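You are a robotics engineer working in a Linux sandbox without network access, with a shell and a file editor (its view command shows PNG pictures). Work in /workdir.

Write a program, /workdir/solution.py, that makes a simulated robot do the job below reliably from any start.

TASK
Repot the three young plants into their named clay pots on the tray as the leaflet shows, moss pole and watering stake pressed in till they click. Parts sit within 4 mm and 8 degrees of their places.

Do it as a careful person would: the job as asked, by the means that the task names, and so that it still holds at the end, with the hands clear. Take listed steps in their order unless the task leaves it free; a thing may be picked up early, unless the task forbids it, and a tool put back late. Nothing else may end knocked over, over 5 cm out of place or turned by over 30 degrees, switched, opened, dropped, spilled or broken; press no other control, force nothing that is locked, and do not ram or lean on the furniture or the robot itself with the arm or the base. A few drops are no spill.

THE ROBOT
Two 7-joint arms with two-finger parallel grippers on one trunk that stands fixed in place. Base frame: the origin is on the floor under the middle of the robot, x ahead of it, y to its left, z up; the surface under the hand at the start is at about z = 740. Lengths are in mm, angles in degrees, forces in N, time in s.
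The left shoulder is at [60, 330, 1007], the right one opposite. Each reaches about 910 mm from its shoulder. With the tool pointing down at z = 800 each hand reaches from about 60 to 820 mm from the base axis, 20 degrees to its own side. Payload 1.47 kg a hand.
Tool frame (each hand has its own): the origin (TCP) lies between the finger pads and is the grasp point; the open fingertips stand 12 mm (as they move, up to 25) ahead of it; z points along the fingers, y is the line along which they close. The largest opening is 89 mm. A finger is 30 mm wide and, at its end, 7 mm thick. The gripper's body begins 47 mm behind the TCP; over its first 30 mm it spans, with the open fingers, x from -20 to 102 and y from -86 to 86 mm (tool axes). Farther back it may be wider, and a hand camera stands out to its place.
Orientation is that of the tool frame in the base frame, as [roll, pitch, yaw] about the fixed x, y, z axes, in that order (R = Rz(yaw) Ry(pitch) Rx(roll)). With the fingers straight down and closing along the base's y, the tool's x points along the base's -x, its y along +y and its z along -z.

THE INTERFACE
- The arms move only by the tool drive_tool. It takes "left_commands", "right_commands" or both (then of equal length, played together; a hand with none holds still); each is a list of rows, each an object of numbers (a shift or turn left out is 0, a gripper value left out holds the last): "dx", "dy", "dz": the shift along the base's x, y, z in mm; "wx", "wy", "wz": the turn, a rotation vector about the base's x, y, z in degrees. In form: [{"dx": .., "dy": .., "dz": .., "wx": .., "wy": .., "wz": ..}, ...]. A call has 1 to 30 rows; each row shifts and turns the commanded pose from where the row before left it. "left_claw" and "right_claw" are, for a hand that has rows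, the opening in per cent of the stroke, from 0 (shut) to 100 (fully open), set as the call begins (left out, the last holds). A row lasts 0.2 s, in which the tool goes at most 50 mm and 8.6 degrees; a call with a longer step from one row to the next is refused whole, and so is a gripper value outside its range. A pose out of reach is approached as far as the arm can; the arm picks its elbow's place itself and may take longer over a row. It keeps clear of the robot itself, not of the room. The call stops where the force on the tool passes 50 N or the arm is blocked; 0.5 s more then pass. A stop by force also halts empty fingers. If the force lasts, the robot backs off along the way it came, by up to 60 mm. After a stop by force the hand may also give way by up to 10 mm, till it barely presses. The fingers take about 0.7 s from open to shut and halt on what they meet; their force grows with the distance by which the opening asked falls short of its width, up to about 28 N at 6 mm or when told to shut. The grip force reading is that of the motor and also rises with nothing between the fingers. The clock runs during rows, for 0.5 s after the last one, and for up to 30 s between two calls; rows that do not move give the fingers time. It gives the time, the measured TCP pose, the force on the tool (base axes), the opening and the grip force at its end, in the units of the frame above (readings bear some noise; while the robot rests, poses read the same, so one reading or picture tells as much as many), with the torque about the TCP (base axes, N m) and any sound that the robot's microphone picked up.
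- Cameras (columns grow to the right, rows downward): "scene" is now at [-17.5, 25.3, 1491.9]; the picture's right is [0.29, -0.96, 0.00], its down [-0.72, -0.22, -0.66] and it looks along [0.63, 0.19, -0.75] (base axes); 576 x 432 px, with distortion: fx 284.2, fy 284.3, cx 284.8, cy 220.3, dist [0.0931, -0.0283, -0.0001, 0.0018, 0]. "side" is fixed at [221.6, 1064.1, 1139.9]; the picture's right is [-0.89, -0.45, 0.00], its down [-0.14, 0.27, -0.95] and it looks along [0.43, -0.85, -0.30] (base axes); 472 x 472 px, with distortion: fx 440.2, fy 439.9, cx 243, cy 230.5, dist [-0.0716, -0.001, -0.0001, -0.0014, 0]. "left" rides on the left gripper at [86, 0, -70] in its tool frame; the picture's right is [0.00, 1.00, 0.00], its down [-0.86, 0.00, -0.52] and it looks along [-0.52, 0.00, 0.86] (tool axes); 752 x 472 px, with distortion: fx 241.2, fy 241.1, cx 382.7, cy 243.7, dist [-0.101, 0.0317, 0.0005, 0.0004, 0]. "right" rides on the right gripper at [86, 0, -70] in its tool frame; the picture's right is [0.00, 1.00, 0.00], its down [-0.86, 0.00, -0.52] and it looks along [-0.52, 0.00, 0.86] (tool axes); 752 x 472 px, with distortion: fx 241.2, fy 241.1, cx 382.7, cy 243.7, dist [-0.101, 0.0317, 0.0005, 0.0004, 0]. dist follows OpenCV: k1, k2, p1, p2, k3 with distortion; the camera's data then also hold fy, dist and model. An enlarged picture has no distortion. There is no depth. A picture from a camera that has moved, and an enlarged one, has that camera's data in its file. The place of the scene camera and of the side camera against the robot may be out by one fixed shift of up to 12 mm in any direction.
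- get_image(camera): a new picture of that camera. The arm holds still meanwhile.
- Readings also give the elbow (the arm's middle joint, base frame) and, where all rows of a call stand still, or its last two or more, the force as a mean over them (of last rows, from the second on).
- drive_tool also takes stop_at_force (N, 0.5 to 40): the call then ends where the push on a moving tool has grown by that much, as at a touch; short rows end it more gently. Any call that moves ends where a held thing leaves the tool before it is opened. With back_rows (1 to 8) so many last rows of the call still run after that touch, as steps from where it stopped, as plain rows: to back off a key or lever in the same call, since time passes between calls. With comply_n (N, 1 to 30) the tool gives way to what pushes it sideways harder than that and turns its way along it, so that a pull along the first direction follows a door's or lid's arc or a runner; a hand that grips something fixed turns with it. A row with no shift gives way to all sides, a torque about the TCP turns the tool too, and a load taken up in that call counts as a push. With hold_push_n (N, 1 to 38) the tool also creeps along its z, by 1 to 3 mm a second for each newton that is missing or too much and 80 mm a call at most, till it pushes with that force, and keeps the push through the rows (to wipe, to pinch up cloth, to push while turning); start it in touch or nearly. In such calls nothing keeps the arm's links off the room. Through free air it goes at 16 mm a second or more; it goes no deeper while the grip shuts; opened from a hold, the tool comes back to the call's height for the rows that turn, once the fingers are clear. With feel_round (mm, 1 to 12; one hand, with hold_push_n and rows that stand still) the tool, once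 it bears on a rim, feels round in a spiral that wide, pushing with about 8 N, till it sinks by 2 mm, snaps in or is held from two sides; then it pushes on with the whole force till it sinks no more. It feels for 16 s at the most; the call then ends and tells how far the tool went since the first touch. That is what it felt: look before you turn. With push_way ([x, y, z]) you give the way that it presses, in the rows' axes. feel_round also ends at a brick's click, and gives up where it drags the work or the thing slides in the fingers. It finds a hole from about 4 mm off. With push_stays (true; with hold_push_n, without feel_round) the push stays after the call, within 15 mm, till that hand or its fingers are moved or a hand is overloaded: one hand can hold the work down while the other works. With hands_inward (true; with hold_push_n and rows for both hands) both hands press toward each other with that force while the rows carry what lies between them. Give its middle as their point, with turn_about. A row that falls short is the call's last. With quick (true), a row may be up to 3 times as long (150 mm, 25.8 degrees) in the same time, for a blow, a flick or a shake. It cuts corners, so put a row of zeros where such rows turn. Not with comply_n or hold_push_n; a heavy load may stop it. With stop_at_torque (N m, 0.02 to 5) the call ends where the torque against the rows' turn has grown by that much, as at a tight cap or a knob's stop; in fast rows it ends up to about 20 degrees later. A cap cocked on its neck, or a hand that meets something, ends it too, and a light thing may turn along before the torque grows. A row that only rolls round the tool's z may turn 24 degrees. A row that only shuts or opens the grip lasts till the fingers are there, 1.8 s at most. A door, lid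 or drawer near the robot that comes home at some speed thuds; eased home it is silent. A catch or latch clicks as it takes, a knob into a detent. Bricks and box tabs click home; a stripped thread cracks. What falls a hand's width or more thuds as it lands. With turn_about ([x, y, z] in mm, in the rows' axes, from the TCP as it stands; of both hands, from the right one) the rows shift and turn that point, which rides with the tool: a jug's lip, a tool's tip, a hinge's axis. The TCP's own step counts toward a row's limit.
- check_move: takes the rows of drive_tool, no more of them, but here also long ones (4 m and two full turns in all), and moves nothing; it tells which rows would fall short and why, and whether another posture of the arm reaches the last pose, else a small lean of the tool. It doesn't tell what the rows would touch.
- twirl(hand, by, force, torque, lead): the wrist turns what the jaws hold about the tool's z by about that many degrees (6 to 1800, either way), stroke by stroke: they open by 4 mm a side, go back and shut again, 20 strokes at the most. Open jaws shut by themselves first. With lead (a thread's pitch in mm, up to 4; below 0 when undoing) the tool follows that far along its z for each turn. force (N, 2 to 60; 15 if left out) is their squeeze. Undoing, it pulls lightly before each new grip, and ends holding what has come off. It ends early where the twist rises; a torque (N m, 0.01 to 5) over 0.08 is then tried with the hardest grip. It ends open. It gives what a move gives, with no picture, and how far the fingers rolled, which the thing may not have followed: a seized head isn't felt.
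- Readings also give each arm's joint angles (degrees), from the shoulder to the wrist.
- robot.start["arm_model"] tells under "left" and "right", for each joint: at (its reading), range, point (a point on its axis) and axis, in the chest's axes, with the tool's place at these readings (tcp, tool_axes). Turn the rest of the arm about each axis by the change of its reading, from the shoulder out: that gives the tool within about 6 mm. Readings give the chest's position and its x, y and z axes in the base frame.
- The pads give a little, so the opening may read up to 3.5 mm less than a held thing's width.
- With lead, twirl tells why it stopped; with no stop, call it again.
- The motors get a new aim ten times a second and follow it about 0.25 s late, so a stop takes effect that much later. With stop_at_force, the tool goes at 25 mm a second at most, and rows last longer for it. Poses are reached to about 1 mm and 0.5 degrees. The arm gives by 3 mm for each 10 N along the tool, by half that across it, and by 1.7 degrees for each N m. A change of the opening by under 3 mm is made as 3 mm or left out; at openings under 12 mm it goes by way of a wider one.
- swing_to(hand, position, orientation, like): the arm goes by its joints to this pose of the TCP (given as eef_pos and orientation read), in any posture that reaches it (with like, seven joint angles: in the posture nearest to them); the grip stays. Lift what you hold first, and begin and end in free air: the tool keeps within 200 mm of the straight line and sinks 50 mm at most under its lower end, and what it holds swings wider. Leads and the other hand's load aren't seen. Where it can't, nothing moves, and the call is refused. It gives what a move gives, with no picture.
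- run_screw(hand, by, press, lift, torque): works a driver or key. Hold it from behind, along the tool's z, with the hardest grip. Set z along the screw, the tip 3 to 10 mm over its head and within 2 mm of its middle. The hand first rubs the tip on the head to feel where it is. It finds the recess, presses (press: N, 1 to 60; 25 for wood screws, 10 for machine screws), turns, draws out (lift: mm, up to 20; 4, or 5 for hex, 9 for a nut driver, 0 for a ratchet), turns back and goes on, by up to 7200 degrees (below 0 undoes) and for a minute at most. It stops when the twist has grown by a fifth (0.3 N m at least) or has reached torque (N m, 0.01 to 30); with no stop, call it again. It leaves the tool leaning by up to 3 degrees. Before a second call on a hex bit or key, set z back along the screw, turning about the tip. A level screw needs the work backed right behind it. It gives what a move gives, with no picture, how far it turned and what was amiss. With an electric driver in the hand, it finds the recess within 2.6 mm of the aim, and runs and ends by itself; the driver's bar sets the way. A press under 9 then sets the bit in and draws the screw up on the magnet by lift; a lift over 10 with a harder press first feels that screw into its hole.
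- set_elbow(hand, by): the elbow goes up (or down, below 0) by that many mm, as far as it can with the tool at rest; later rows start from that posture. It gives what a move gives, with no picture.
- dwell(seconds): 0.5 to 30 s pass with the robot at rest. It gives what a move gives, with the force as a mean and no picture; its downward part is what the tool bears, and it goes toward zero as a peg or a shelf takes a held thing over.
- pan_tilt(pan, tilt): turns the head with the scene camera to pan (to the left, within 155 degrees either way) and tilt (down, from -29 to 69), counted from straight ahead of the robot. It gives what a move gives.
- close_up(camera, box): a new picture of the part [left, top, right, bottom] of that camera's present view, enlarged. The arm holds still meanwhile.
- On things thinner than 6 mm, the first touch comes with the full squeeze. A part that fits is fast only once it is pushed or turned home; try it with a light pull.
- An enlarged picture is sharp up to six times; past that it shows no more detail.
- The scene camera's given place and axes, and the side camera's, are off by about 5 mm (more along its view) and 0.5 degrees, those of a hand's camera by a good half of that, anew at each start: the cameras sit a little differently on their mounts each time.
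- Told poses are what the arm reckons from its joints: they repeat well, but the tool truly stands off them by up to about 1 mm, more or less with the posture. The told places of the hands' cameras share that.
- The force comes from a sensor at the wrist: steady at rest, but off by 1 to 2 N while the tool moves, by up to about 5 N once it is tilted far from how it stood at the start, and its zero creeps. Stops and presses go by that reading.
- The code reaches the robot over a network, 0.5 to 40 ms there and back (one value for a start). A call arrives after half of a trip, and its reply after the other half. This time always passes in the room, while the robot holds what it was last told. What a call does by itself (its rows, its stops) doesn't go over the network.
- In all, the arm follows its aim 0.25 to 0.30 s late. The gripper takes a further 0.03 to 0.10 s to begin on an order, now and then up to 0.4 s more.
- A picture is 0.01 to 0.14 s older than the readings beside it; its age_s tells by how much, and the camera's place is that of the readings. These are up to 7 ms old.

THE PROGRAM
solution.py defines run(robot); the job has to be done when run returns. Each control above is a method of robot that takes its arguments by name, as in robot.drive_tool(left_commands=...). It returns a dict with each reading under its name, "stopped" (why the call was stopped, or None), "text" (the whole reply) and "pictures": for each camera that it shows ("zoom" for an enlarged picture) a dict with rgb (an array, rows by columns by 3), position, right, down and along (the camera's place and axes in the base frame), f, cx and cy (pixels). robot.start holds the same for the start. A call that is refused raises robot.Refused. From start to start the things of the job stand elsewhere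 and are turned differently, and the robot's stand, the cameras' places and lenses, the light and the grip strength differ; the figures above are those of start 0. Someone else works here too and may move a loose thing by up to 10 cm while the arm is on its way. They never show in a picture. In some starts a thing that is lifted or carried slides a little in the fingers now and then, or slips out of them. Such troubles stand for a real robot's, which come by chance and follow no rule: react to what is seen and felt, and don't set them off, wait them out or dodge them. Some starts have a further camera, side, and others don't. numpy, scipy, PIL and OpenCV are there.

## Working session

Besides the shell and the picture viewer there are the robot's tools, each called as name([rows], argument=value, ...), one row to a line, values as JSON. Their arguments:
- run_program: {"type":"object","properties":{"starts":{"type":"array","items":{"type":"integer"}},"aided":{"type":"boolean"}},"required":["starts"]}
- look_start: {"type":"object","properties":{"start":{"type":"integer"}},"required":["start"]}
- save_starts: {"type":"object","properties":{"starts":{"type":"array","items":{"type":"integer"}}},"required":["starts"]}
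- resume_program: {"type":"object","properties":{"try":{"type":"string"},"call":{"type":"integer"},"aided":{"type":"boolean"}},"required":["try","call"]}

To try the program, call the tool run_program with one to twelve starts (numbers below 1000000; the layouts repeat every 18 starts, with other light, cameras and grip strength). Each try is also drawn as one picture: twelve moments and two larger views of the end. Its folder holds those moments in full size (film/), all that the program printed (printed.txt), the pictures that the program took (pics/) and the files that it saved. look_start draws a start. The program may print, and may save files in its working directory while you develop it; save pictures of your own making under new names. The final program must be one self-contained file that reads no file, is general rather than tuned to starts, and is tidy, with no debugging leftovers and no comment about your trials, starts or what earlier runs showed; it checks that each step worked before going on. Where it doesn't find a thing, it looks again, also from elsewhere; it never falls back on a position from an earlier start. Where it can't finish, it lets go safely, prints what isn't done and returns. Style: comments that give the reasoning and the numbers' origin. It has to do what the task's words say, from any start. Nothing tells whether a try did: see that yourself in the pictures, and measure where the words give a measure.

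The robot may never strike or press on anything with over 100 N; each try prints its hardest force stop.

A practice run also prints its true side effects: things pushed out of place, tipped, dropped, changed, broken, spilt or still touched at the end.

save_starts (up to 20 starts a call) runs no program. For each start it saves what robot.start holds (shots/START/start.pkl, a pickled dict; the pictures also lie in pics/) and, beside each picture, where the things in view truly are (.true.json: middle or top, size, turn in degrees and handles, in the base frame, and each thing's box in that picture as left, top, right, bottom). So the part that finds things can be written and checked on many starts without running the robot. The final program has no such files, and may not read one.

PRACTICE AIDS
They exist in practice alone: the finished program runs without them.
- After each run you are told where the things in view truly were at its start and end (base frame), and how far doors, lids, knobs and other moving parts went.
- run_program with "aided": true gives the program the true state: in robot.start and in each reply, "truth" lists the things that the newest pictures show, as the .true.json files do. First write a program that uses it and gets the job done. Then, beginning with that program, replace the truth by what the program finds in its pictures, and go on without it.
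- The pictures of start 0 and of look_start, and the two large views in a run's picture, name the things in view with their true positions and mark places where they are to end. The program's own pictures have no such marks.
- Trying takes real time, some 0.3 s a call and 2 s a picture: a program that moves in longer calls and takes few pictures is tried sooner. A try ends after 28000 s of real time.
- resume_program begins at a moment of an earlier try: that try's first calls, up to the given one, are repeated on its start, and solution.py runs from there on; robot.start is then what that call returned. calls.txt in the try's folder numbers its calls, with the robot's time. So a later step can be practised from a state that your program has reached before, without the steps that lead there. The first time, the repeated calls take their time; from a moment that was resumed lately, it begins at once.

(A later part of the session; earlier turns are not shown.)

```bash
cd /workdir && cat src/10_geometry.py src/20_arm.py src/40_camera.py src/45_fit.py
```

```text
from collections import namedtuple
from functools import lru_cache, partial
from itertools import islice, permutations

import cv2
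import numpy as np
from scipy import ndimage
from scipy.optimize import least_squares
from scipy.spatial import cKDTree
from scipy.spatial.transform import Rotation

UP = np.array([0.0, 0.0, 1.0])


# ---------------------------------------------------------------- poses (4 x 4, mm)

def rot(axis, degrees):
    return Rotation.from_rotvec(np.radians(degrees) * np.asarray(axis, float)).as_matrix()


def rot_z(degrees):
    c, s = np.cos(np.radians(degrees)), np.sin(np.radians(degrees))
    return np.array([[c, -s, 0], [s, c, 0], [0, 0, 1.0]])


def pose(position=(0, 0, 0), axes=None):
    T = np.eye(4)
    T[:3, 3] = position
    if axes is not None:
        T[:3, :3] = axes
    return T


def upright(x, y, z, yaw=0.0):
    return pose((x, y, z), rot_z(yaw))


def inverse(T):
    return pose(-T[:3, :3].T @ T[:3, 3], T[:3, :3].T)


def apply(T, points):
    return np.asarray(points, float) @ T[:3, :3].T + T[:3, 3]


def shifted(T, by):
    return pose(T[:3, 3] + by, T[:3, :3])


def yaw_of(T):
    return np.degrees(np.arctan2(T[1, 0] - T[0, 1], T[0, 0] + T[1, 1]))


def lean_of(T):
    return np.degrees(np.arccos(np.clip(T[2, 2], -1, 1)))


def is_fallen(T):
    return T[2, 2] < 0.5


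def turn_between(A, B):
    """Rotation vector (degrees, base axes) that takes the axes of A to those of B."""
    return Rotation.from_matrix(B[:3, :3] @ A[:3, :3].T).as_rotvec(degrees=True)


def wrap(angle, period=360.0):
    return (angle + period / 2) % period - period / 2


def unit(v):
    return v / np.maximum(np.linalg.norm(v, axis=-1, keepdims=True), 1e-12)


def norm(v):
    return float(np.linalg.norm(v))


def heading(degrees):
    return np.array([np.cos(np.radians(degrees)), np.sin(np.radians(degrees)), 0.0])


def bearing(v):
    return np.degrees(np.arctan2(v[1], v[0]))


def tool_axes(azimuth, tilt, roll=0.0):
    """Fingers leaning by tilt from straight down toward azimuth. At roll 0 they close level
    and the camera is on the near, lower side; at roll 180 it is on top."""
    return rot_z(azimuth) @ rot((0, 1, 0), -tilt) @ rot_z(roll) @ np.diag([-1.0, 1.0, -1.0])


def ring(radius, z=0.0, count=48, centre=(0, 0)):
    a = np.arange(count) * 2 * np.pi / count
    return np.c_[centre[0] + radius * np.cos(a), centre[1] + radius * np.sin(a), np.full(count, float(z))]


# ---------------------------------------------------------------- arm kinematics

class Kinematics:
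    """Closed-form inverse kinematics from robot.start["arm_model"]. With all readings at zero the
    arm stands straight up, its joints alternately along z and y, so five lengths describe it."""

    def __init__(self, model, chest):
        turn, shift = np.eye(3), np.zeros(3)
        points, axes = [], []
        for point, axis, reading in zip(np.array(model["point"]), unit(np.array(model["axis"])), model["at"]):
            points.append(turn @ point + shift)
            axes.append(turn @ axis)
            back = rot(axis, -reading)
            shift, turn = shift + turn @ (point - back @ point), turn @ back
        tcp = turn @ model["tcp"] + shift
        self.sign = np.round(np.sum(axes, axis=1))
        self.shoulder = points[0] + chest
        self.upper, self.fore, self.hand = ((b - a) * (1, 0, 1) for a, b in
                                            ((points[0], points[3]), (points[3], points[5]), (points[5], tcp)))
        self.flange = np.round(turn @ np.array(model["tool_axes"]).T)
        self.limits = np.array(model["range"], float)
        self.stretch = norm(self.upper) + norm(self.fore)

    def room(self, wrists):
        """How far the wrist is from the nearer of the two columns."""
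        return np.hypot(wrists[..., 0] - self.shoulder[0], np.abs(wrists[..., 1]) - abs(self.shoulder[1]))

    def allows(self, wrists, room=240.0):
        """Within about 200 mm of a column the robot dodges by swinging its elbow, which may bring it down on the bench."""
        return (np.linalg.norm(wrists - self.shoulder, axis=-1) < self.stretch - 2.5) & (self.room(wrists) > room)

    def margin(self, q):
        """How many degrees the joints are from their nearest stop."""
        return np.minimum(q - self.limits[:, 0], self.limits[:, 1] - q).min(-1)

    def solve(self, tools, step=4.0):
        """All postures for n tool poses, with the last joint sampled every step degrees.
        Gives joint angles, elbows, wrists and forearm axes [n, m, .] and a cost [n, m], inf if unusable."""
        tools = np.asarray(tools).reshape(-1, 4, 4)
        last = np.radians(np.arange(-168.0, 168.1, step))
        c, s = np.cos(last)[None, :, None], np.sin(last)[None, :, None]
        plain = tools[:, :3, :3] @ self.flange.T
        x7, y7, z6 = (plain[:, None, :, k] for k in range(3))
        x6, y6 = c * x7 - s * y7, s * x7 + c * y7
        wrist = tools[:, None, :3, 3] - self.hand[0] * x6 - self.hand[2] * z6
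        span = np.linalg.norm(wrist - self.shoulder, axis=-1)
        line = (wrist - self.shoulder) / span[..., None]
        a, b = norm(self.upper), norm(self.fore)
        bend = np.arccos(np.clip((span ** 2 - a * a - b * b) / (2 * a * b), -1, 1))
        upper_angle, fore_angle = (np.arctan2(v[0], v[2]) for v in (self.upper, self.fore))
        q4 = bend + upper_angle - fore_angle
        # Angles in the plane of the arm, from the upper arm's axis: the line to the wrist, then the forearm's axis.
        line_angle = upper_angle + np.arctan2(b * np.sin(bend), a + b * np.cos(bend))
        cone = q4 - line_angle
        # The forearm's axis lies on a cone round that line and has to be square to joint 6: two swivels do that.
        along = np.sum(y6 * line, axis=-1)
        e1 = unit(y6 - along[..., None] * line)
        e2 = np.cross(line, e1)
        swivel = -along / np.maximum(np.tan(cone) * np.sqrt(np.maximum(1 - along ** 2, 0)), 1e-9)
        usable = (np.abs(swivel) <= 1) & self.allows(wrist) & (cone < np.pi / 2)
        swivel = np.clip(swivel, -1, 1)[..., None]
        results = []
        for branch in (1, -1):
            inward = swivel * e1 + branch * np.sqrt(1 - swivel ** 2) * e2
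            y3 = np.cross(line, inward)
            cl, sl = np.cos(line_angle)[..., None], np.sin(line_angle)[..., None]
            z3, x3 = cl * line - sl * inward, sl * line + cl * inward
            z5 = np.cos(cone)[..., None] * line + np.sin(cone)[..., None] * inward
            x5, x4 = np.cross(y6, z5), np.cross(y3, z5)
            q5 = np.arctan2(np.sum(x5 * y3, -1), np.sum(x5 * x4, -1))
            q6 = np.arctan2(np.sum(z6 * x5, -1), np.sum(z6 * z5, -1))
            for lean in (1, -1):
                q1 = np.arctan2(lean * z3[..., 1], lean * z3[..., 0])
                q2 = lean * np.arccos(np.clip(z3[..., 2], -1, 1))
                q3 = np.arctan2(lean * y3[..., 2], -lean * x3[..., 2])
                q = np.degrees(np.stack([q1, q2, q3, q4, q5, q6, last + 0 * q1], -1)) * self.sign
                elbow = self.shoulder + self.upper[0] * x3 + self.upper[2] * z3
                margin = self.margin(q)
                # Elbow up (its plane near upright), joints off their stops, and some reach in hand.
                level = unit(np.cross(UP, line))
                swung = np.degrees(np.arccos(np.clip(np.sum(y3 * level, -1), -1, 1)))
                spare = self.stretch - span
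                cost = ((swung / 40) ** 2 + (np.maximum(35 - margin, 0) / 15) ** 2
                        + (np.maximum(45 - spare, 0) / 22) ** 2 + (np.maximum(340 - self.room(wrist), 0) / 50) ** 2
                        + (q[..., 0] / 200) ** 2)
                good = usable & (margin > 8) & (spare > 4) & (swung < 85)
                results.append((q, elbow, wrist, z5, np.where(good, cost, np.inf)))
        return [np.concatenate(part, axis=1) for part in zip(*results)]

    def best(self, tools, step=4.0):
        """For each tool pose the most comfortable posture with the wrist bent down, and with it bent up (rows can't
        get from one to the other): angles, elbow, wrist, forearm axis and cost, each [n, 2, .]."""
        parts = self.solve(tools, step)
        costs = np.where(parts[0][:, None, :, 5] * np.array([[1], [-1]]) > 0, parts[-1][:, None], np.inf)
        return [part[np.arange(len(costs))[:, None], costs.argmin(-1)] for part in parts[:-1]] + [costs.min(-1)]

    def postures(self, tool):
        """Those of the two postures for a pose that exist, the better first."""
        q, *_, cost = (part[0] for part in self.best(tool))
        return [q[k] for k in np.argsort(cost) if np.isfinite(cost[k])]

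    def chain(self, q):
        """Tool pose, and a point on each joint's axis and its direction, for the joint angles q."""
        turn, axes = np.eye(3), []
        for k, angle in enumerate(np.radians(q) * self.sign):
            c, s = np.cos(angle), np.sin(angle)
            axes.append(turn[:, 1 if k % 2 else 2])
            turn = turn @ (np.array([[c, 0, s], [0, 1, 0], [-s, 0, c]]) if k % 2 else
                           np.array([[c, -s, 0], [s, c, 0], [0, 0, 1]]))
            if k == 2:
                elbow = self.shoulder + turn @ self.upper
            elif k == 3:
                wrist = elbow + turn @ self.fore
            elif k == 5:
                tcp = wrist + turn @ self.hand
        points = np.array([self.shoulder] * 3 + [elbow, wrist, wrist, tcp])
        return pose(tcp, turn @ self.flange), points, np.array(axes)

    def follow(self, q, tools):
        """Leads the arm from the angles q through closely spaced poses by least joint motion, keeping off the
        stops, as the robot does. Gives angles, elbows, wrists and forearm axes, or None if it can't follow."""
        q, trail = np.array(q, float), []
        for target in tools:
            before = q
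            for _ in range(8):
                T, points, axes = self.chain(q)
                skew = target[:3, :3] @ T[:3, :3].T
                error = np.r_[(target[:3, 3] - T[:3, 3]) / 300, (skew - skew.T)[(2, 0, 1), (1, 2, 0)] / 2]
                if norm(error) < 0.002:
                    break
                lever = (T[:3, 3] - points) / 300
                swept = axes[:, (1, 2, 0)] * lever[:, (2, 0, 1)] - axes[:, (2, 0, 1)] * lever[:, (1, 2, 0)]
                slope = np.c_[swept, axes].T * self.sign
                solver = slope.T @ np.linalg.inv(slope @ slope.T + 1e-4 * np.eye(6))
                away = 0.15 * (np.maximum(self.limits[:, 0] + 20 - q, 0) - np.maximum(q + 20 - self.limits[:, 1], 0))
                q = q + np.degrees(solver @ error) + away - solver @ (slope @ away)
            else:
                return None
            if np.abs(q - before).max() > 30 or self.margin(q) < -1:
                return None
            trail.append((q, points[3], points[4], axes[4]))
        return [np.array(part) for part in zip(*trail)]


# ---------------------------------------------------------------- the hand's shape

def tip_reach(opening):
    """How far the fingertips stand ahead of the TCP: the linkage swings them from 24.5 (shut) to 12 (open)."""
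    return 24.5 - 12.5 * (max(opening - 12.0, 0.0) / 76.8) ** 2


@lru_cache(maxsize=None)
def hand_balls(opening):
    """The gripper as balls (x, y, z, radius) in the tool frame, measured on pictures of it."""
    half, tip = opening / 2, tip_reach(opening)

    def block(xs, ys, zs, radius):
        return [(x, y, z, radius) for x in xs for y in ys for z in zs]

    def rod(start, end, radius, count):
        return [(*point, radius) for point in np.linspace(start, end, count)]

    share = np.clip((opening - 10) / 79, 0, 1)
    knuckle, corner = (half + 12, tip - 47), (51.5 + 28.5 * share ** 0.8, -45.5 - 25.5 * share)
    bend = (half + 27, tip - 63)
    side = (block(np.linspace(-11.5, 11.5, 5), [half + 3.5], tip - np.linspace(3.5, 38, 7), 3.5)
            + block((-4, 4), [half + 10], tip - np.linspace(14, 38, 5), 4)
            + [ball for x in (-7, 7) for ball in rod((x, *knuckle), (x, 10 + 0.55 * half, -50), 8, 4)]
            + rod((0, *knuckle), (0, *bend), 7.5, 3) + rod((0, *bend), (0, *corner), 7, 4)
            + rod((0, *corner), (0, 48, corner[1] - 14), 7, 4)
            + block((-14, 15), (0, 14, 28, 41), [-57], 10) + block([0], (0, 14, 27), [-73], 26)
            + block((-16, 17), [39], (-75, -95, -115), 13) + block([0], (0, 21), [-103], 32)
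            + block([0], (0, 14), [-135], 38) + block((-47, -38), [8], (-95, -113), 13)
            + block((83, 99), [7], (-78, -90), 12) + rod((40, 0, -124), (80, 0, -96), 8, 5)
            + rod((0, 0, -165), (0, 0, -250), 42, 4) + [(0, 46, -171, 12)])
    side = np.array(side)
    return np.vstack([side, side[side[:, 1] > 0] * (1, -1, 1, 1)])


def arm_balls(tools, elbows, wrists, forearms):
    """Wrist and forearm as balls [n, m, 4]. The forearm leaves the wrist along its axis, then bends to the elbow."""
    neck = tools[:, :3, 3] - 235 * tools[:, :3, 2]
    bend = wrists - 150 * forearms
    parts = [(a + share * (b - a), radius) for a, b, radius, shares in
             ((neck, wrists, 52, (0.5, 1)), (wrists, bend, 55, (0.33, 0.67, 1)), (bend, elbows, 62, (0.25, 0.5, 0.75, 1)))
             for share in shares]
    return np.stack([np.c_[centre, np.full(len(centre), radius)] for centre, radius in parts], 1)


# ---------------------------------------------------------------- pictures

class View:
    """A picture with its camera. place is the pose of the axes right, down, along; screens are the balls of the
    gripper, of which the camera's own housing doesn't count.
    Colours are kept as logarithms: their differences don't depend on exposure or colour cast."""

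    def __init__(self, picture, place=None, screens=np.zeros((0, 4))):
        axes = np.array([picture["right"], picture["down"], picture["along"]], float).T
        self.place = pose(picture["position"], Rotation.from_matrix(axes).as_matrix()) if place is None else place
        self.screens = screens[np.linalg.norm(screens[:, :3] - self.eye, axis=1) > 45]
        self.focal = np.array([picture["f"], picture.get("fy", picture["f"])], float)
        self.centre = np.array([picture["cx"], picture["cy"]], float)
        self.dist = np.array(picture.get("dist", np.zeros(5)), float)
        self.tone = np.log(cv2.GaussianBlur(np.asarray(picture["rgb"], np.float32), (0, 0), 0.7) + 25)

    @property
    def eye(self):
        return self.place[:3, 3]

    def pixels(self, points):
        """Pixels of points in the base frame; those behind or far beside the lens come out off the picture."""
        local = (np.asarray(points, float) - self.eye) @ self.place[:3, :3]
        depth = np.maximum(local[..., 2], 1e-3)
        x, y = local[..., 0] / depth, local[..., 1] / depth
        r2 = x * x + y * y
        k1, k2, p1, p2, k3 = self.dist
        wide = r2 > (5.0 if k2 >= 0 else 2.5)
        r2 = np.where(wide, 0, r2)
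        gain = 1 + r2 * (k1 + r2 * (k2 + r2 * k3))
        bent = np.stack([x * gain + 2 * p1 * x * y + p2 * (r2 + 2 * x * x),
                         y * gain + p1 * (r2 + 2 * y * y) + 2 * p2 * x * y], -1)
        return np.where(wide[..., None], -1e4, bent * self.focal + self.centre)

    def rays(self, pixels):
        matrix = np.array([[self.focal[0], 0, self.centre[0]], [0, self.focal[1], self.centre[1]], [0, 0, 1]])
        flat = cv2.undistortPointsIter(np.asarray(pixels, float).reshape(-1, 1, 2), matrix, self.dist, None, None,
                                       (cv2.TERM_CRITERIA_COUNT, 30, 0)).reshape(-1, 2)
        return unit(np.c_[flat, np.ones(len(flat))] @ self.place[:3, :3].T)

    def inside(self, pixels, margin=2.0):
        return np.all((pixels >= margin) & (pixels <= np.array(self.tone.shape[1::-1]) - 1 - margin), axis=-1)

    def colours(self, pixels):
        flat = np.asarray(pixels, np.float32).reshape(-1, 2)
        padded = np.resize(flat, (len(flat) // 1000 + 1, 1000, 2))
        out = cv2.remap(self.tone, padded, None, cv2.INTER_LINEAR, borderMode=cv2.BORDER_REPLICATE)
        return out.reshape(-1, 3)[:len(flat)].reshape(np.shape(pixels)[:-1] + (3,))

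    def scale(self, point):
        """Millimetres to a pixel at that point."""
        return norm(point - self.eye) / self.focal[0]

    def shows(self, points, balls=np.zeros((0, 4))):
        """Which points are in the picture, with neither the gripper nor any of the balls well in front of them."""
        balls = np.vstack([self.screens, balls])
        ranges, centres = np.linalg.norm(points - self.eye, axis=1)[:, None], balls[:, :3] - self.eye
        along = (points - self.eye) / ranges @ centres.T
        crossed = (np.sum(centres ** 2, 1) - along ** 2 < balls[:, 3] ** 2) & (along > 0) & (along < ranges - 12)
        return self.inside(self.pixels(points)) & ~crossed.any(1)


# ---------------------------------------------------------------- fitting known outlines to pictures
# An outline is an array of rows: a point, the direction of the edge, the outward direction across it, and the
# kind of contrast: weights on (inside - outside) of the log red, green and blue; with ANY, every change counts.

LIGHT, WARM, GREEN, TEAL, ANY = np.array([(1 / 3, 1 / 3, 1 / 3), (1, 0, -1), (-0.5, 1, -0.5), (-1, 0.6, 0.4), (0, 0, 0)])
NO_EDGES = np.zeros((0, 12))


def circle_edge(radius, z, kind, count=48, centre=(0, 0)):
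    outward = ring(1.0, 0.0, count)
    return np.c_[ring(radius, z, count, centre), np.cross(UP, outward), outward, np.tile(kind, (count, 1))]


def line_edge(start, end, across, kind, count=12):
    start, end = np.array(start, float), np.array(end, float)
    return np.c_[np.linspace(start, end, count), np.tile(np.r_[unit(end - start), across, kind], (count, 1))]


def box_edges(length, width, z, kind, corner=4.0, spacing=8.0):
    sides = [(np.array(d), a, b) for d, a, b in (((1, 0, 0), length, width), ((-1, 0, 0), length, width),
                                                 ((0, 1, 0), width, length), ((0, -1, 0), width, length))]
    return np.vstack([line_edge(*(d * a / 2 + way * (b / 2 - corner) * np.cross(UP, d) + z * UP for way in (1, -1)), d, kind,
                                int(b / spacing)) for d, a, b in sides])


def flank_edges(eye, foot, top, kind, count=12, centre=(0, 0)):
    """The two sides of an upright cone, (radius, z) at its foot and top, as seen from eye."""
    (r0, z0), (r1, z1) = foot, top
    middle = np.array([*centre, 0.0])
    cosine = (r0 + (r1 - r0) * (eye[2] - z0) / (z1 - z0)) / max(norm((eye - middle)[:2]), 1e-6)
    if abs(cosine) > 0.9:
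        return NO_EDGES
    sides = [heading(bearing(eye - middle) + way * np.degrees(np.arccos(cosine))) for way in (1, -1)]
    return np.vstack([line_edge(middle + r0 * d + z0 * UP, middle + r1 * d + z1 * UP, d, kind, count) for d in sides])


def facing(eye, edges, flare=0.0):
    """Which edges have their wall turned to the eye. The wall widens upward by flare (mm a mm)."""
    return np.sum((eye - edges[:, :3]) * (edges[:, 6:9] - flare * UP), 1) > 0


def contrast(change, kind):
    return np.where(np.any(kind, axis=-1), np.sum(change * kind, -1), np.linalg.norm(change, axis=-1) / np.sqrt(3))


def edge_normals(view, T, outline):
    """The outline's pixels, and there the edge's direction and its outward normal."""
    points = apply(T, outline[:, :3])
    pixels = view.pixels(points)
    tangent, across = (view.pixels(points + 0.3 * outline[:, k:k + 3] @ T[:3, :3].T) - pixels for k in (3, 6))
    normal = unit(tangent)[:, ::-1] * (1, -1)
    return pixels, unit(tangent), normal * np.where(np.sum(normal * across, 1) < 0, -1, 1)[:, None]


def find_edges(view, T, outline, reach):
    """The nearest clear edge within reach pixels of each point of the outline: (pixel, normal, found)."""
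    pixels, tangent, normal = edge_normals(view, T, outline)
    steps = np.arange(-reach - 2.0, reach + 2.1)
    along = pixels[:, None] + steps[None, :, None] * normal[:, None]
    colour = sum(view.colours(along + k * tangent[:, None]) for k in (-1.5, 0, 1.5)) / 3
    strength = contrast(colour[:, :-2] - colour[:, 2:], outline[:, None, 9:])
    before, here, after = strength[:, :-2], strength[:, 1:-1], strength[:, 2:]
    # 0.03 is about three times the grain; past 0.3 a stronger edge is no likelier to be the right one.
    peak = (here >= before) & (here > after) & (here > 0.03)
    merit = np.where(peak, np.sqrt(np.clip(here, 0, 0.3)) * np.exp(-(steps[2:-2] / reach) ** 2), 0)
    best = np.arange(len(merit)), merit.argmax(1)
    a, b, c = before[best], here[best], after[best]
    offset = steps[2:-2][best[1]] + np.clip(0.5 * (a - c) / np.minimum(a - 2 * b + c, -1e-9), -0.5, 0.5)
    return pixels + offset[:, None] * normal, normal, merit.max(1) > 0


def match(sights, T):
    """From 0 to 1, how much of the outlines has a clear edge of the right kind under it."""
    marks = []
    for view, outline in sights:
        pixels, _, normal = edge_normals(view, T, outline)
        gap = np.clip(1.2 / view.scale(T[:3, 3]), 1.5, 3.0)
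        change = view.colours(pixels - gap * normal) - view.colours(pixels + gap * normal)
        marks.append(np.clip((contrast(change, outline[:, 9:]) - 0.04) / 0.1, 0, 1))
    return float(np.concatenate(marks).mean())


def nudged(T, change, pivot):
    """T shifted by change[:3] and turned by change[3:] (degrees, base axes) about the point pivot."""
    turn = Rotation.from_rotvec(np.radians(change[3:])).as_matrix()
    return pose(pivot + change[:3] + turn @ (T[:3, 3] - pivot), turn @ T[:3, :3])


def fit_outline(sights, T, spread, reaches, pivot=None):
    """Moves T till each (view, outline) of sights lies on its picture's edges. spread is how far each of the six
    freedoms may be off (mm, degrees about pivot); reaches are the search widths in mm, round by round.
    Gives the pose and the share of the outline that met an edge."""
    sights = [(view, outline) for view, outline in sights if len(outline)]
    pivot = T[:3, 3] if pivot is None else pivot
    spread, change = np.maximum(np.array(spread, float), 1e-3), np.zeros(6)
    for reach in reaches:
        now, matches = nudged(T, change, pivot), []
        for view, outline in sights:
            size = view.scale(apply(now, outline[:, :3].mean(0)))
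            target, normal, found = find_edges(view, now, outline, int(np.clip(np.ceil(reach / size), 2, 60)))
            matches.append((view, outline[found, :3], target[found], normal[found], size))
        if sum(len(match[1]) for match in matches) < 12:
            return T, 0.0

        def misses(trial):
            """In pixels, but no finer than the half millimetre to which the outlines are known."""
            at = nudged(T, trial, pivot)
            return np.concatenate([np.sum((view.pixels(apply(at, points)) - target) * normal, 1) * size / max(size, 0.5)
                                   for view, points, target, normal, size in matches])

        for softness in reach * np.array([1.2, 0.6, 0.3]):
            miss = misses(change)
            slope = np.stack([(misses(change + 0.02 * step) - miss) / 0.02 for step in np.eye(6)], 1)
            weight = 0.25 / (1 + (miss / max(softness, 1.2)) ** 2) ** 2
            change = change - np.linalg.solve(slope.T @ (slope * weight[:, None]) + np.diag(spread ** -2.0),
                                              slope.T @ (weight * miss) + change / spread ** 2)
    T = nudged(T, change, pivot)
    return T, match(sights, T)


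def search(sights, T, span, step, turns=(0.0,), count=1):
    """Tries the outlines at every shift of T within span (x, y) and every one of the turns, on the pictures laid flat
    at the edges' heights. Gives the count best poses: starts for a fit that are free of false edges nearby."""
    half, gap = np.ceil(np.asarray(span) * np.ones(2) / step).astype(int), max(0.9 * step, 1.5)
    scores = np.zeros((len(turns), *(2 * half + 1)), np.float32)
    axes = np.array([(rot_z(turn) @ T[:3, :3])[:2].T for turn in turns]) / step
    for view, outline in sights:
        levels, members = np.unique(np.c_[(outline[:, :3] @ T[2, :3] / step).round(), outline[:, 9:]], axis=0, return_inverse=True)
        for k, (z, *kind) in enumerate(levels):
            edges = outline[members.ravel() == k]
            cells = np.round(np.stack([(edges[:, :3] + way * gap * edges[:, 6:9]) @ axes for way in (-1, 1)], 2)).astype(int)
            low, high = cells.min((0, 1, 2)), cells.max((0, 1, 2))
            grid = np.stack(np.meshgrid(*map(np.arange, low - half, high + half + 1), [z], indexing="ij"), -1)[:, :, 0]
            plan = view.colours(view.pixels(step * grid + T[:3, 3])) @ np.float32(kind if any(kind) else LIGHT)
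            for score, pairs in zip(scores, cells - low):
                for pair in pairs:
                    change = np.subtract(*(plan[i:i + score.shape[0], j:j + score.shape[1]] for i, j in pair))
                    score += np.clip(change if any(kind) else np.abs(change), -0.15, 0.25)
    best = scores.max(0)
    peaks = np.argwhere(best == ndimage.maximum_filter(best, int(30 / step) | 1))
    peaks = peaks[np.argsort(-best[tuple(peaks.T)])[:count]]
    return [pose(T[:3, 3] + step * np.r_[peak - half, 0], rot_z(turns[scores[(slice(None), *peak)].argmax()]) @ T[:3, :3]) for peak in peaks]
```

```bash
cd /workdir && cat src/50_things.py
```

```text
# ---------------------------------------------------------------- the parts
# Sizes are measured on close pictures. Each part's frame stands at the middle of its foot.

BENCH = 740.0


def lathe(profile, centre=(0, 0), spacing=4.0):
    """Surface points of a profile [(radius, z), ...] turned about the vertical."""
    steps = [np.linspace(a, b, int(norm(np.subtract(a, b)) / spacing) + 2)[:-1] for a, b in zip(profile, profile[1:])]
    return np.vstack([ring(r, z, int(2 * np.pi * r / spacing) + 1, centre) for r, z in np.vstack(steps + [profile[-1:]])])


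def sheet(corner, edge_a, edge_b, spacing=5.0):
    a, b = (np.linspace(0, 1, int(norm(edge) / spacing) + 2) for edge in (edge_a, edge_b))
    return (np.array(corner, float) + a[:, None, None] * np.array(edge_a) + b[None, :, None] * np.array(edge_b)).reshape(-1, 3)


def walls(length, width, height, spacing=5.0):
    corners = np.array([(1, 1, 0), (-1, 1, 0), (-1, -1, 0), (1, -1, 0), (1, 1, 0)]) * (length / 2, width / 2, 0)
    return np.vstack([sheet(a, b - a, height * UP, spacing) for a, b in zip(corners, corners[1:])])


def slab(centre, length, width, height):
    top = sheet((-length / 2, -width / 2, height), (length, 0, 0), (0, width, 0), 14)
    return np.vstack([walls(length, width, height, 14), top]) + (*centre, BENCH)


def stalk(joints, radius=2.6):
    line = np.vstack([np.linspace(a, b, int(norm(np.subtract(a, b)) / 3) + 2) for a, b in zip(joints, joints[1:])])
    return (line[:, None] + ring(radius, 0, 6)).reshape(-1, 3)


def leaf(base, tip, blade):
    """The two halves of a leaf's border, from its stalk to its tip. The blade gives one half in hundredths of the rib:
    along it, across it and out of its plane."""
    rib = np.subtract(tip, base)
    side = unit(np.cross(UP, rib))
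    return [base + np.array(blade) / 100 @ np.array([rib, way * norm(rib) * side, np.cross(rib, side)]) for way in (1, -1)]


def leaf_surface(half):
    border = np.vstack([np.linspace(a, b, 3, endpoint=False) for a, b in zip(half, half[1:])])
    rib = half[-1] - half[0]
    feet = half[0] + np.clip((border - half[0]) @ rib / (rib @ rib) - 0.1, 0, 1)[:, None] * rib
    return np.linspace(feet, border, 7).reshape(-1, 3)


def leaf_edges(half):
    runs = np.diff(half, axis=0)
    outward = np.cross(unit(runs), unit(np.cross(half[:-1] - half[0], runs).sum(0)))
    return np.vstack([np.c_[half[:-1] + share * runs, unit(runs), outward, np.tile(GREEN, (len(runs), 1))] for share in (0.12, 0.37, 0.63, 0.88)])


def first_hit(eye, points, triangles):
    """Where the ray from the eye to each point first meets a triangle, in parts of its length; inf where it meets none."""
    corners = triangles - eye
    weights = np.einsum("tij,nj->nti", np.linalg.pinv(corners.transpose(0, 2, 1)), points - eye)
    return np.where((weights > 0).all(-1), 1 / np.maximum(weights.sum(-1), 1e-9), np.inf).min(1)


def as_balls(points, radius=2.0, grain=11.0):
    _, first = np.unique(np.round(points / grain), axis=0, return_index=True)
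    return np.c_[points[first], np.full(len(first), radius)]


class Thing:
    """A part on the bench; T is its pose as last seen. A part that is carried also has: slack, how much wider
    than the grip the fingers stand on the way in and out; lifts, the rise that frees it on the bench and in
    a holder; turns, the yaws that look alike; guarded, the height over its place from which it is aimed; entry, the
    height at which it is past all that it could land on; drop, how far it has to fall. sure is the match from which
    it counts as seen, swivel how many degrees it may well turn in the fingers, noise how many millimetres its place
    there is seen amiss, and sunk how much of it a holder hides."""

    turns, round = (0.0,), False
    drop, guarded, entry, sure, swivel, noise, sunk = 0.0, 16.0, 5.5, 0.5, 0.2, 2.5, 0.0
    screens = np.zeros((0, 4))

    def __init__(self, name, cloud):
        self.name, self.cloud, self.balls = name, cloud, as_balls(cloud)
        self.T, self.table = None, None

    @property
    def at(self):
        return self.T[:3, 3]

    def points(self):
        return apply(self.T, self.cloud)

    def outline(self, eye):
        """The edges that a camera at eye (in the part's frame) should see."""
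        return np.vstack(self.edges(eye))

    def lift_at(self, T):
        """The straight rise that frees the part where it stands, at T."""
        return self.lifts[int(T[2, 3] > BENCH + 7)]

    def grip_table(self):
        """The tool's poses on the part, the width between the fingers, and how much each grip is disliked."""
        if self.table is None:
            self.table = [np.array(column, float) for column in zip(*self.grips())]
        return self.table

    def shun(self, k):
        """After trouble with a grip, another is tried first."""
        self.grip_table()[2][k] += 8


class Tray(Thing):
    """Its x runs to the right along the rings, as in the leaflet."""

    PITCH, FLOOR = 135.0, 4.0

    def __init__(self):
        rings = [lathe([(38, 4), (40, 12), (45, 12)], (k * self.PITCH, 0)) for k in (-1, 0, 1)]
        super().__init__("tray", np.vstack([walls(410, 125, 20), *rings]))

    def edges(self, eye):
        rim, foot = box_edges(411.5, 126.5, 19, TEAL, 20), box_edges(405, 120, 2, TEAL, 20)
        return [rim[~facing(eye, rim, 0.15)], foot[facing(eye, foot, 0.15)],
                *(circle_edge(radius, 12, way * LIGHT, 24, (k * self.PITCH, 0)) for radius, way in ((45, 1), (40, -1)) for k in (-1, 0, 1))]

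    def ring(self, k):
        return self.T @ pose((k * self.PITCH, 0, self.FLOOR))

    @staticmethod
    def bears(T, point):
        """Whether the point is over the floor of a tray at T."""
        return bool(np.all(np.abs(apply(inverse(T), point)[:2]) < (200, 60)))


class Pack(Thing):
    """Its x runs from the elephant ear's cup to the monstera's."""

    PITCH, FLOOR = 115.0, 8.0

    def __init__(self):
        cups = [lathe([(35, 4), (44, 68), (47.5, 71), (47, 75), (44, 75)], (k * self.PITCH, 0)) for k in (-1, 0, 1)]
        super().__init__("nursery pack", np.vstack([walls(322, 85, 4), *cups]))
        self.screens = np.array([(k * self.PITCH, 0, z, 41 + z / 10) for k in (-1, 0, 1) for z in (20, 45)])

    def edges(self, eye):
        rims = np.vstack([circle_edge(48, 74, -LIGHT, 32, (k * self.PITCH, 0)) for k in (-1, 0, 1)])
        plate = box_edges(322, 85, 2, -LIGHT)
        return [rims[~facing(eye, rims, 0.13)], plate[facing(eye, plate, -0.15)]]

    def cup(self, k):
        return self.T @ pose((k * self.PITCH, 0, self.FLOOR))


class Block(Thing):
    """Its x runs from the stake's hole to the pole's."""

    def __init__(self):
        top = sheet((-52, -20, 38), np.array([104, 0, 0]), np.array([0, 40, 0]))
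        super().__init__("cane block", np.vstack([walls(116, 60, 5), walls(104, 40, 38), top]))

    def edges(self, eye):
        top, base = box_edges(104, 44, 38, WARM, spacing=5), box_edges(116, 60, 3, WARM, spacing=5)
        return [top[~facing(eye, top, -0.2)], base[facing(eye, base, -0.2)]]

    def hole(self, k):
        return self.T @ pose((30 * k, 0, 6))


class Leaflet(Thing):
    """An A3 card that leans back on a stand; only its place matters. Its x runs to the right along its lower edge."""

    SLOPE = np.array([0.0, 134.0, 265.0])

    def __init__(self):
        super().__init__("leaflet", np.vstack([sheet((-212, 0, 0), (424, 0, 0), edge, 8) for edge in (self.SLOPE, (0, 193, 0))]))

    def edges(self, eye):
        sides = [line_edge((way * 210, 3, 6), (way * 210, 0, 0) + 0.4 * self.SLOPE, (way, 0, 0), LIGHT) for way in (1, -1)]
        return [line_edge((-205, 0, 1), (205, 0, 1), (0, -1, 0), LIGHT, 40), *sides]


class Pot(Thing):
    """Too wide for the jaws, so it is pinched by its rim. Its two labels face its y and -y;
    their lettering reaches that many degrees to either side."""

    FLOOR, HEIGHT = 5.0, 101.0
    round = True
    slack, lifts, turns = (22, 16), (35.0, 35.0), (0.0, 180.0)

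    def __init__(self, name, lettering):
        self.lettering = lettering
        super().__init__(name, lathe([(0, 8), (31, 8), (48.7, 100), (53, 101), (54.5, 98), (54, 82), (49, 81), (35.7, 0)]))

    def edges(self, eye):
        outer, foot = circle_edge(54.6, 99.4, ANY, 72), circle_edge(35.7, 0, ANY)
        return [outer[~facing(eye, outer, 0.1)], circle_edge(49, 100.6, -LIGHT, 72), foot[facing(eye, foot, 0.3)],
                flank_edges(eye, (37.3, 8), (45.3, 57), ANY)]

    def grips(self):
        """The pads lie along the wall, which leans by 10 degrees; about their normal the hand may tilt freely."""
        for azimuth in range(0, 360, 15):
            for tilt in (0, 15, -15, 30, -30, 45, -45):
                for roll in (0, 180):
                    axes = rot((1, 0, 0), -10) @ tool_axes(0, tilt, roll)
                    yield upright(0, 0, 0, azimuth) @ pose((0, 50.3, 95), axes), 10, (tilt / 40) ** 2


class Disc(Thing):
    THICK = 8.0
    drop, entry, round = 23.0, 10.0, True
    slack, lifts, turns = (20, 7), (35.0, 90.0), np.arange(0.0, 360, 30)

    def __init__(self, name):
        super().__init__(name, lathe([(28, 0), (28, 8), (6, 8), (6, 28), (4, 31), (0, 31)], spacing=3.0))

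    def edges(self, eye):
        top, foot = circle_edge(28, self.THICK, LIGHT), circle_edge(28, 2, LIGHT)
        return [top[~facing(eye, top)], foot[facing(eye, top)]]

    def grips(self):
        """The fingertips take only the top 10 mm of the peg, so that they reach as deep into the pot as can be."""
        for azimuth in range(0, 360, 30):
            for tilt in (0, 8, 16, 24, 40, 55, 65):
                for roll in (0, 180):
                    axes = tool_axes(azimuth, tilt, roll)
                    yield pose((0, 0, 21 + tilt / 7), axes) @ pose((0, 0, tilt / 5.5 - tip_reach(12))), 12, (tilt / 30) ** 2


class Plant(Thing):
    """A root ball with a stout stub to hold it by; the leaves lean toward its -y."""

    SOCKET, SEAT = (0.0, 22.0), 40.0
    # Toppled, it lies on the flank of its root ball, which flares by 9.2 degrees from a radius of 30 mm.
    FALLEN = pose((0, 0, 29.6), rot((0, 1, 0), 80.8))
    guarded, entry, sure, swivel, noise = 36.0, 16.0, 0.42, 3.0, 4.6
    slack, lifts = (22, 30), (40.0, 105.0)

    def __init__(self, name, stub, top, girths, blade, shoots, holds):
        self.stub, self.top, self.girths, self.holds = stub, top, girths, holds
        self.joints = [np.array(joints, float) for joints, _ in shoots]
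        halves = [half for joints, tip in shoots for half in leaf(joints[-1], tip, blade)]
        self.borders = np.vstack([leaf_edges(half) for half in halves])
        self.leaves = np.vstack([leaf_surface(half) for half in halves])
        self.facets = np.array([(0.9 * half[0] + 0.1 * half[-1], a, b) for half in halves for a, b in zip(half, half[1:])])
        self.stalks = np.vstack([stalk(joints) for joints in self.joints])
        self.ball = lathe([(0, 0), (30, 0), (41, 68), (36, 74), (0, 76)])
        self.screens = as_balls(lathe([(5, 80), (5, top)], stub), 5.0, 7.0)
        super().__init__(name, np.vstack([self.ball, lathe([(8.5, 72), (8.5, top), (0, top)], stub), self.leaves, self.stalks]))

    def edges(self, eye):
        soil, foot = circle_edge(41.3, 70.5, WARM, 64), circle_edge(29, 0, WARM, 24)
        edges = [soil[facing(eye, soil, 0.16) == (eye[2] < 70)], foot[facing(eye, foot, 0.2) == (eye[2] > 0)],
                 flank_edges(eye, (30.2, 6), (39.2, 62), WARM),
                 flank_edges(eye, (self.girths[0], 84), (self.girths[0], self.top - 12), WARM if self.stub[1] > 0 else GREEN, 12, self.stub)]
        # A leaf that is seen edge-on shows its curl rather than its border.
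        slant = np.sum(np.cross(self.borders[:, 3:6], self.borders[:, 6:9]) * unit(eye - self.borders[:, :3]), 1)
        edges.append(self.borders[np.abs(slant) > 0.25])
        if self.stub[1] < 0 and eye[2] > 90:
            edges += [circle_edge(radius, 76, way * LIGHT, 24, self.SOCKET) for radius, way in ((11, 1), (7.7, -1))]
        for joints in self.joints:
            for a, b in zip(joints, joints[1:]):
                side = self.girths[1] * unit(np.cross(b - a, eye - a))
                edges.append(np.vstack([line_edge(a + d, b + d, unit(d), GREEN, int(norm(b - a) / 6) + 2)[1:] for d in (side, -side)]))
        return edges

    def outline(self, eye):
        """Leaves hide what is behind them, and green doesn't show against them."""
        edges = super().outline(eye)
        hit = first_hit(eye, edges[:, :3] + 2.5 * edges[:, 6:9], self.facets)
        return edges[hit > np.where((edges[:, 9:] == GREEN).all(1), 100, 1)]

    def grips(self):
        """The jaws are centred on all that comes between them, stalks included. The last grips, round the root ball,
        only serve to stand a fallen plant up."""
        core = np.vstack([self.stalks, lathe([(8.5, 72), (8.5, self.top)], self.stub, 1.5)])
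        for azimuths, tilt, roll, height, beyond, aside, lean, dislike in self.holds:
            for azimuth in azimuths:
                axes = rot(heading(azimuth), lean * np.sign(heading(azimuth)[0])) @ tool_axes(azimuth, tilt, roll)
                tool = pose((*self.stub, height), axes) @ pose((aside, 0, beyond - 24))
                x, y, z = apply(inverse(tool), core).T
                y = y[(np.abs(x) < 15) & (np.abs(z + 3) < 27)]
                yield tool @ pose((0, (y.min() + y.max()) / 2, 0)), round(np.ptp(y)), dislike
        for azimuth in range(0, 360, 15):
            yield pose((0, 0, 36), tool_axes(azimuth, 70, 180)) @ pose((0, 0, -8)), 77, np.inf


class Cane(Thing):
    """The moss pole or the watering stake: a peg of 32 mm under a body that is held near its top."""

    PEG = 32.0
    guarded, entry, swivel, noise, sunk = 44.0, 22.0, 2.5, 2.0, 30.0
    slack, turns, round = (26, 14), np.arange(0.0, 360, 15), True

    def __init__(self, name, body, lift):
        super().__init__(name, lathe([(0, 0), (5, 4), (5, self.PEG), *body, (0, body[-1][1])], spacing=3.0))
        self.body, (self.radius, self.length) = body, body[-1]
        self.lifts = (50.0, lift)

    def edges(self, eye):
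        """Seen from the side, only the lower end tells how far off the cane is and how it leans."""
        top = circle_edge(self.radius + 0.2, self.length, WARM if eye[2] > self.length + 30 else ANY, 32)
        edges = [top[facing(eye, top) == (eye[2] < self.length)],
                 *(flank_edges(eye, a, b, WARM, int((b[1] - a[1]) / 5)) for a, b in zip(self.body, self.body[1:]))]
        if norm(eye[:2]) > 80:
            shoulder = circle_edge(*self.body[0], ANY, 48)
            edges += [shoulder[facing(eye, shoulder, 0.1)], flank_edges(eye, (1, -3.5), (4.6, 7.5), ANY, 7), flank_edges(eye, (4.6, 9), (4.6, 22), ANY, 4)]
        return edges + [circle_edge(10.5, self.length, -LIGHT, 32)] * bool(self.length < 150 < eye[2])

    def grips(self):
        """The camera should be well to the side, from where it sees the peg."""
        for azimuth in range(0, 360, 15):
            for tilt in (0, 15, 30, 45, 60, 75):
                for roll in (0, 180):
                    tool = pose((0, 0, self.length - 14), tool_axes(azimuth, tilt, roll)) @ pose((0, 0, -5))
                    yield tool, round(2 * self.radius), (tilt / 60) ** 2 + 3 * (norm((tool @ MOUNT)[:2, 3]) < 90)


def make_plants():
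    """Each shoot is its stalk's bends and its leaf's tip, triangulated from pictures."""
    return [Plant("monstera", (0, -8), 133, (8.1, 1.8),
                  [(-4, 1, 5), (-20, 7, 2), (-29, 21, 2), (-21, 36, 4), (-8, 43, 3), (11, 46, 1), (36, 45, 4), (65, 32, 2), (100, 0, 0)],
                  [([(-3.5, -13.5, 86), (-10.5, -16, 97), (-16, -19, 110), (-19.5, -22.6, 130), (-22.3, -27, 166)], (-40, -42.5, 126)),
                   ([(3.5, -13.5, 86), (10.5, -16, 97), (16, -19, 110), (19.5, -22.6, 130), (22.3, -27, 175.5)], (40, -42.5, 135.5)),
                   ([(0, -14, 86), (0, -19, 110), (0, -24, 140), (0, -30.2, 211.4)], (0, -58.2, 162.8))],
                  [((2,), 84, 180, 105, 14, 0, 4.5, 2), ((178,), 80, 180, 106, 14, 0, 4.5, 2),
                   ((44,), 85, 180, 110, 11, 0, 7, 0.5), ((130,), 84, 180, 111, 11, 0, 7, 0), ((-43,), 60, 180, 105, 12, 0, 5, 0),
                   ((43,), 75, 180, 101, 10, 0, 7, 0.5), ((-90,), 45, 180, 114, -0.5, 0, 0, 0)]),
            Plant("money tree", (0, 8), 146, (8.8, 1.55),
                  [(-3, 1, 7), (-21, 28, 1), (-16, 52, -9), (3, 72, -18), (15, 58, -7), (19, 46, 2), (38, 57, -1), (62, 59, -6),
                   (58, 37, 3), (48, 18, 10), (72, 12, 6), (100, 0, 0)],
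                  [([(0, 1.5, 129), (-6, -2.6, 135), (-13.5, -9, 148), (-21.5, -18.5, 179.5)], (-44, -46.8, 170.5)),
                   ([(0, 1.5, 129), (6, -2.6, 135), (13, -8, 148), (21.5, -18.5, 189.5)], (44, -46.8, 181)),
                   ([(0, 1.5, 129), (0, -6, 148), (0, -14.5, 175), (0, -26, 212.5)], (0, -62.4, 204))],
                  [(range(-180, 1, 15), 60, 180, 106, 14, 0, 0, 0), (range(-180, 180, 15), 75, 180, 105, 12, 0, 0, 0),
                   (range(-135, -44, 15), 40, 0, 104, 12, 0, 0, 0), (range(-180, 180, 15), 85, 180, 107, 12, 0, 0, 0.5)]),
            Plant("elephant ear", (0, -12), 124, (9.7, 2.8),
                  [(-6, 2, 0), (-19, 4, 2), (-30, 12, 1), (-35, 23, 1), (-25, 38, 1), (-13, 45, 0), (8, 48, 0), (32, 47, 1), (59, 35, 0), (100, 0, 0)],
                  [([(-1, -21, 82), (-4, -23.6, 110), (-6.4, -28, 140), (-8.3, -34.5, 185), (-10.7, -39.5, 229.8)], (-18.1, -57.8, 168.2)),
                   ([(1, -22, 82), (8, -24.5, 110), (13.3, -27.5, 140), (18.1, -34.8, 184.5)], (29, -48.6, 135.3))],
                  [((-81,), 30, 0, 102, 13, 0, 0, 0.5), ((-81,), 45, 0, 104, 11, 0, 0, 0), ((-81,), 60, 180, 105, 11, 0, 0, 0), ((-81,), 75, 180, 106, 10, 0, 0, 0),
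                   ((-22,), 72, 180, 108, 13, 0, 4.5, 0.5), ((-3,), 77, 180, 108, 15, 0, 4.5, 0.5),
                   ((99,), 85, 180, 104, 13, 0, 0, 12)])]
```

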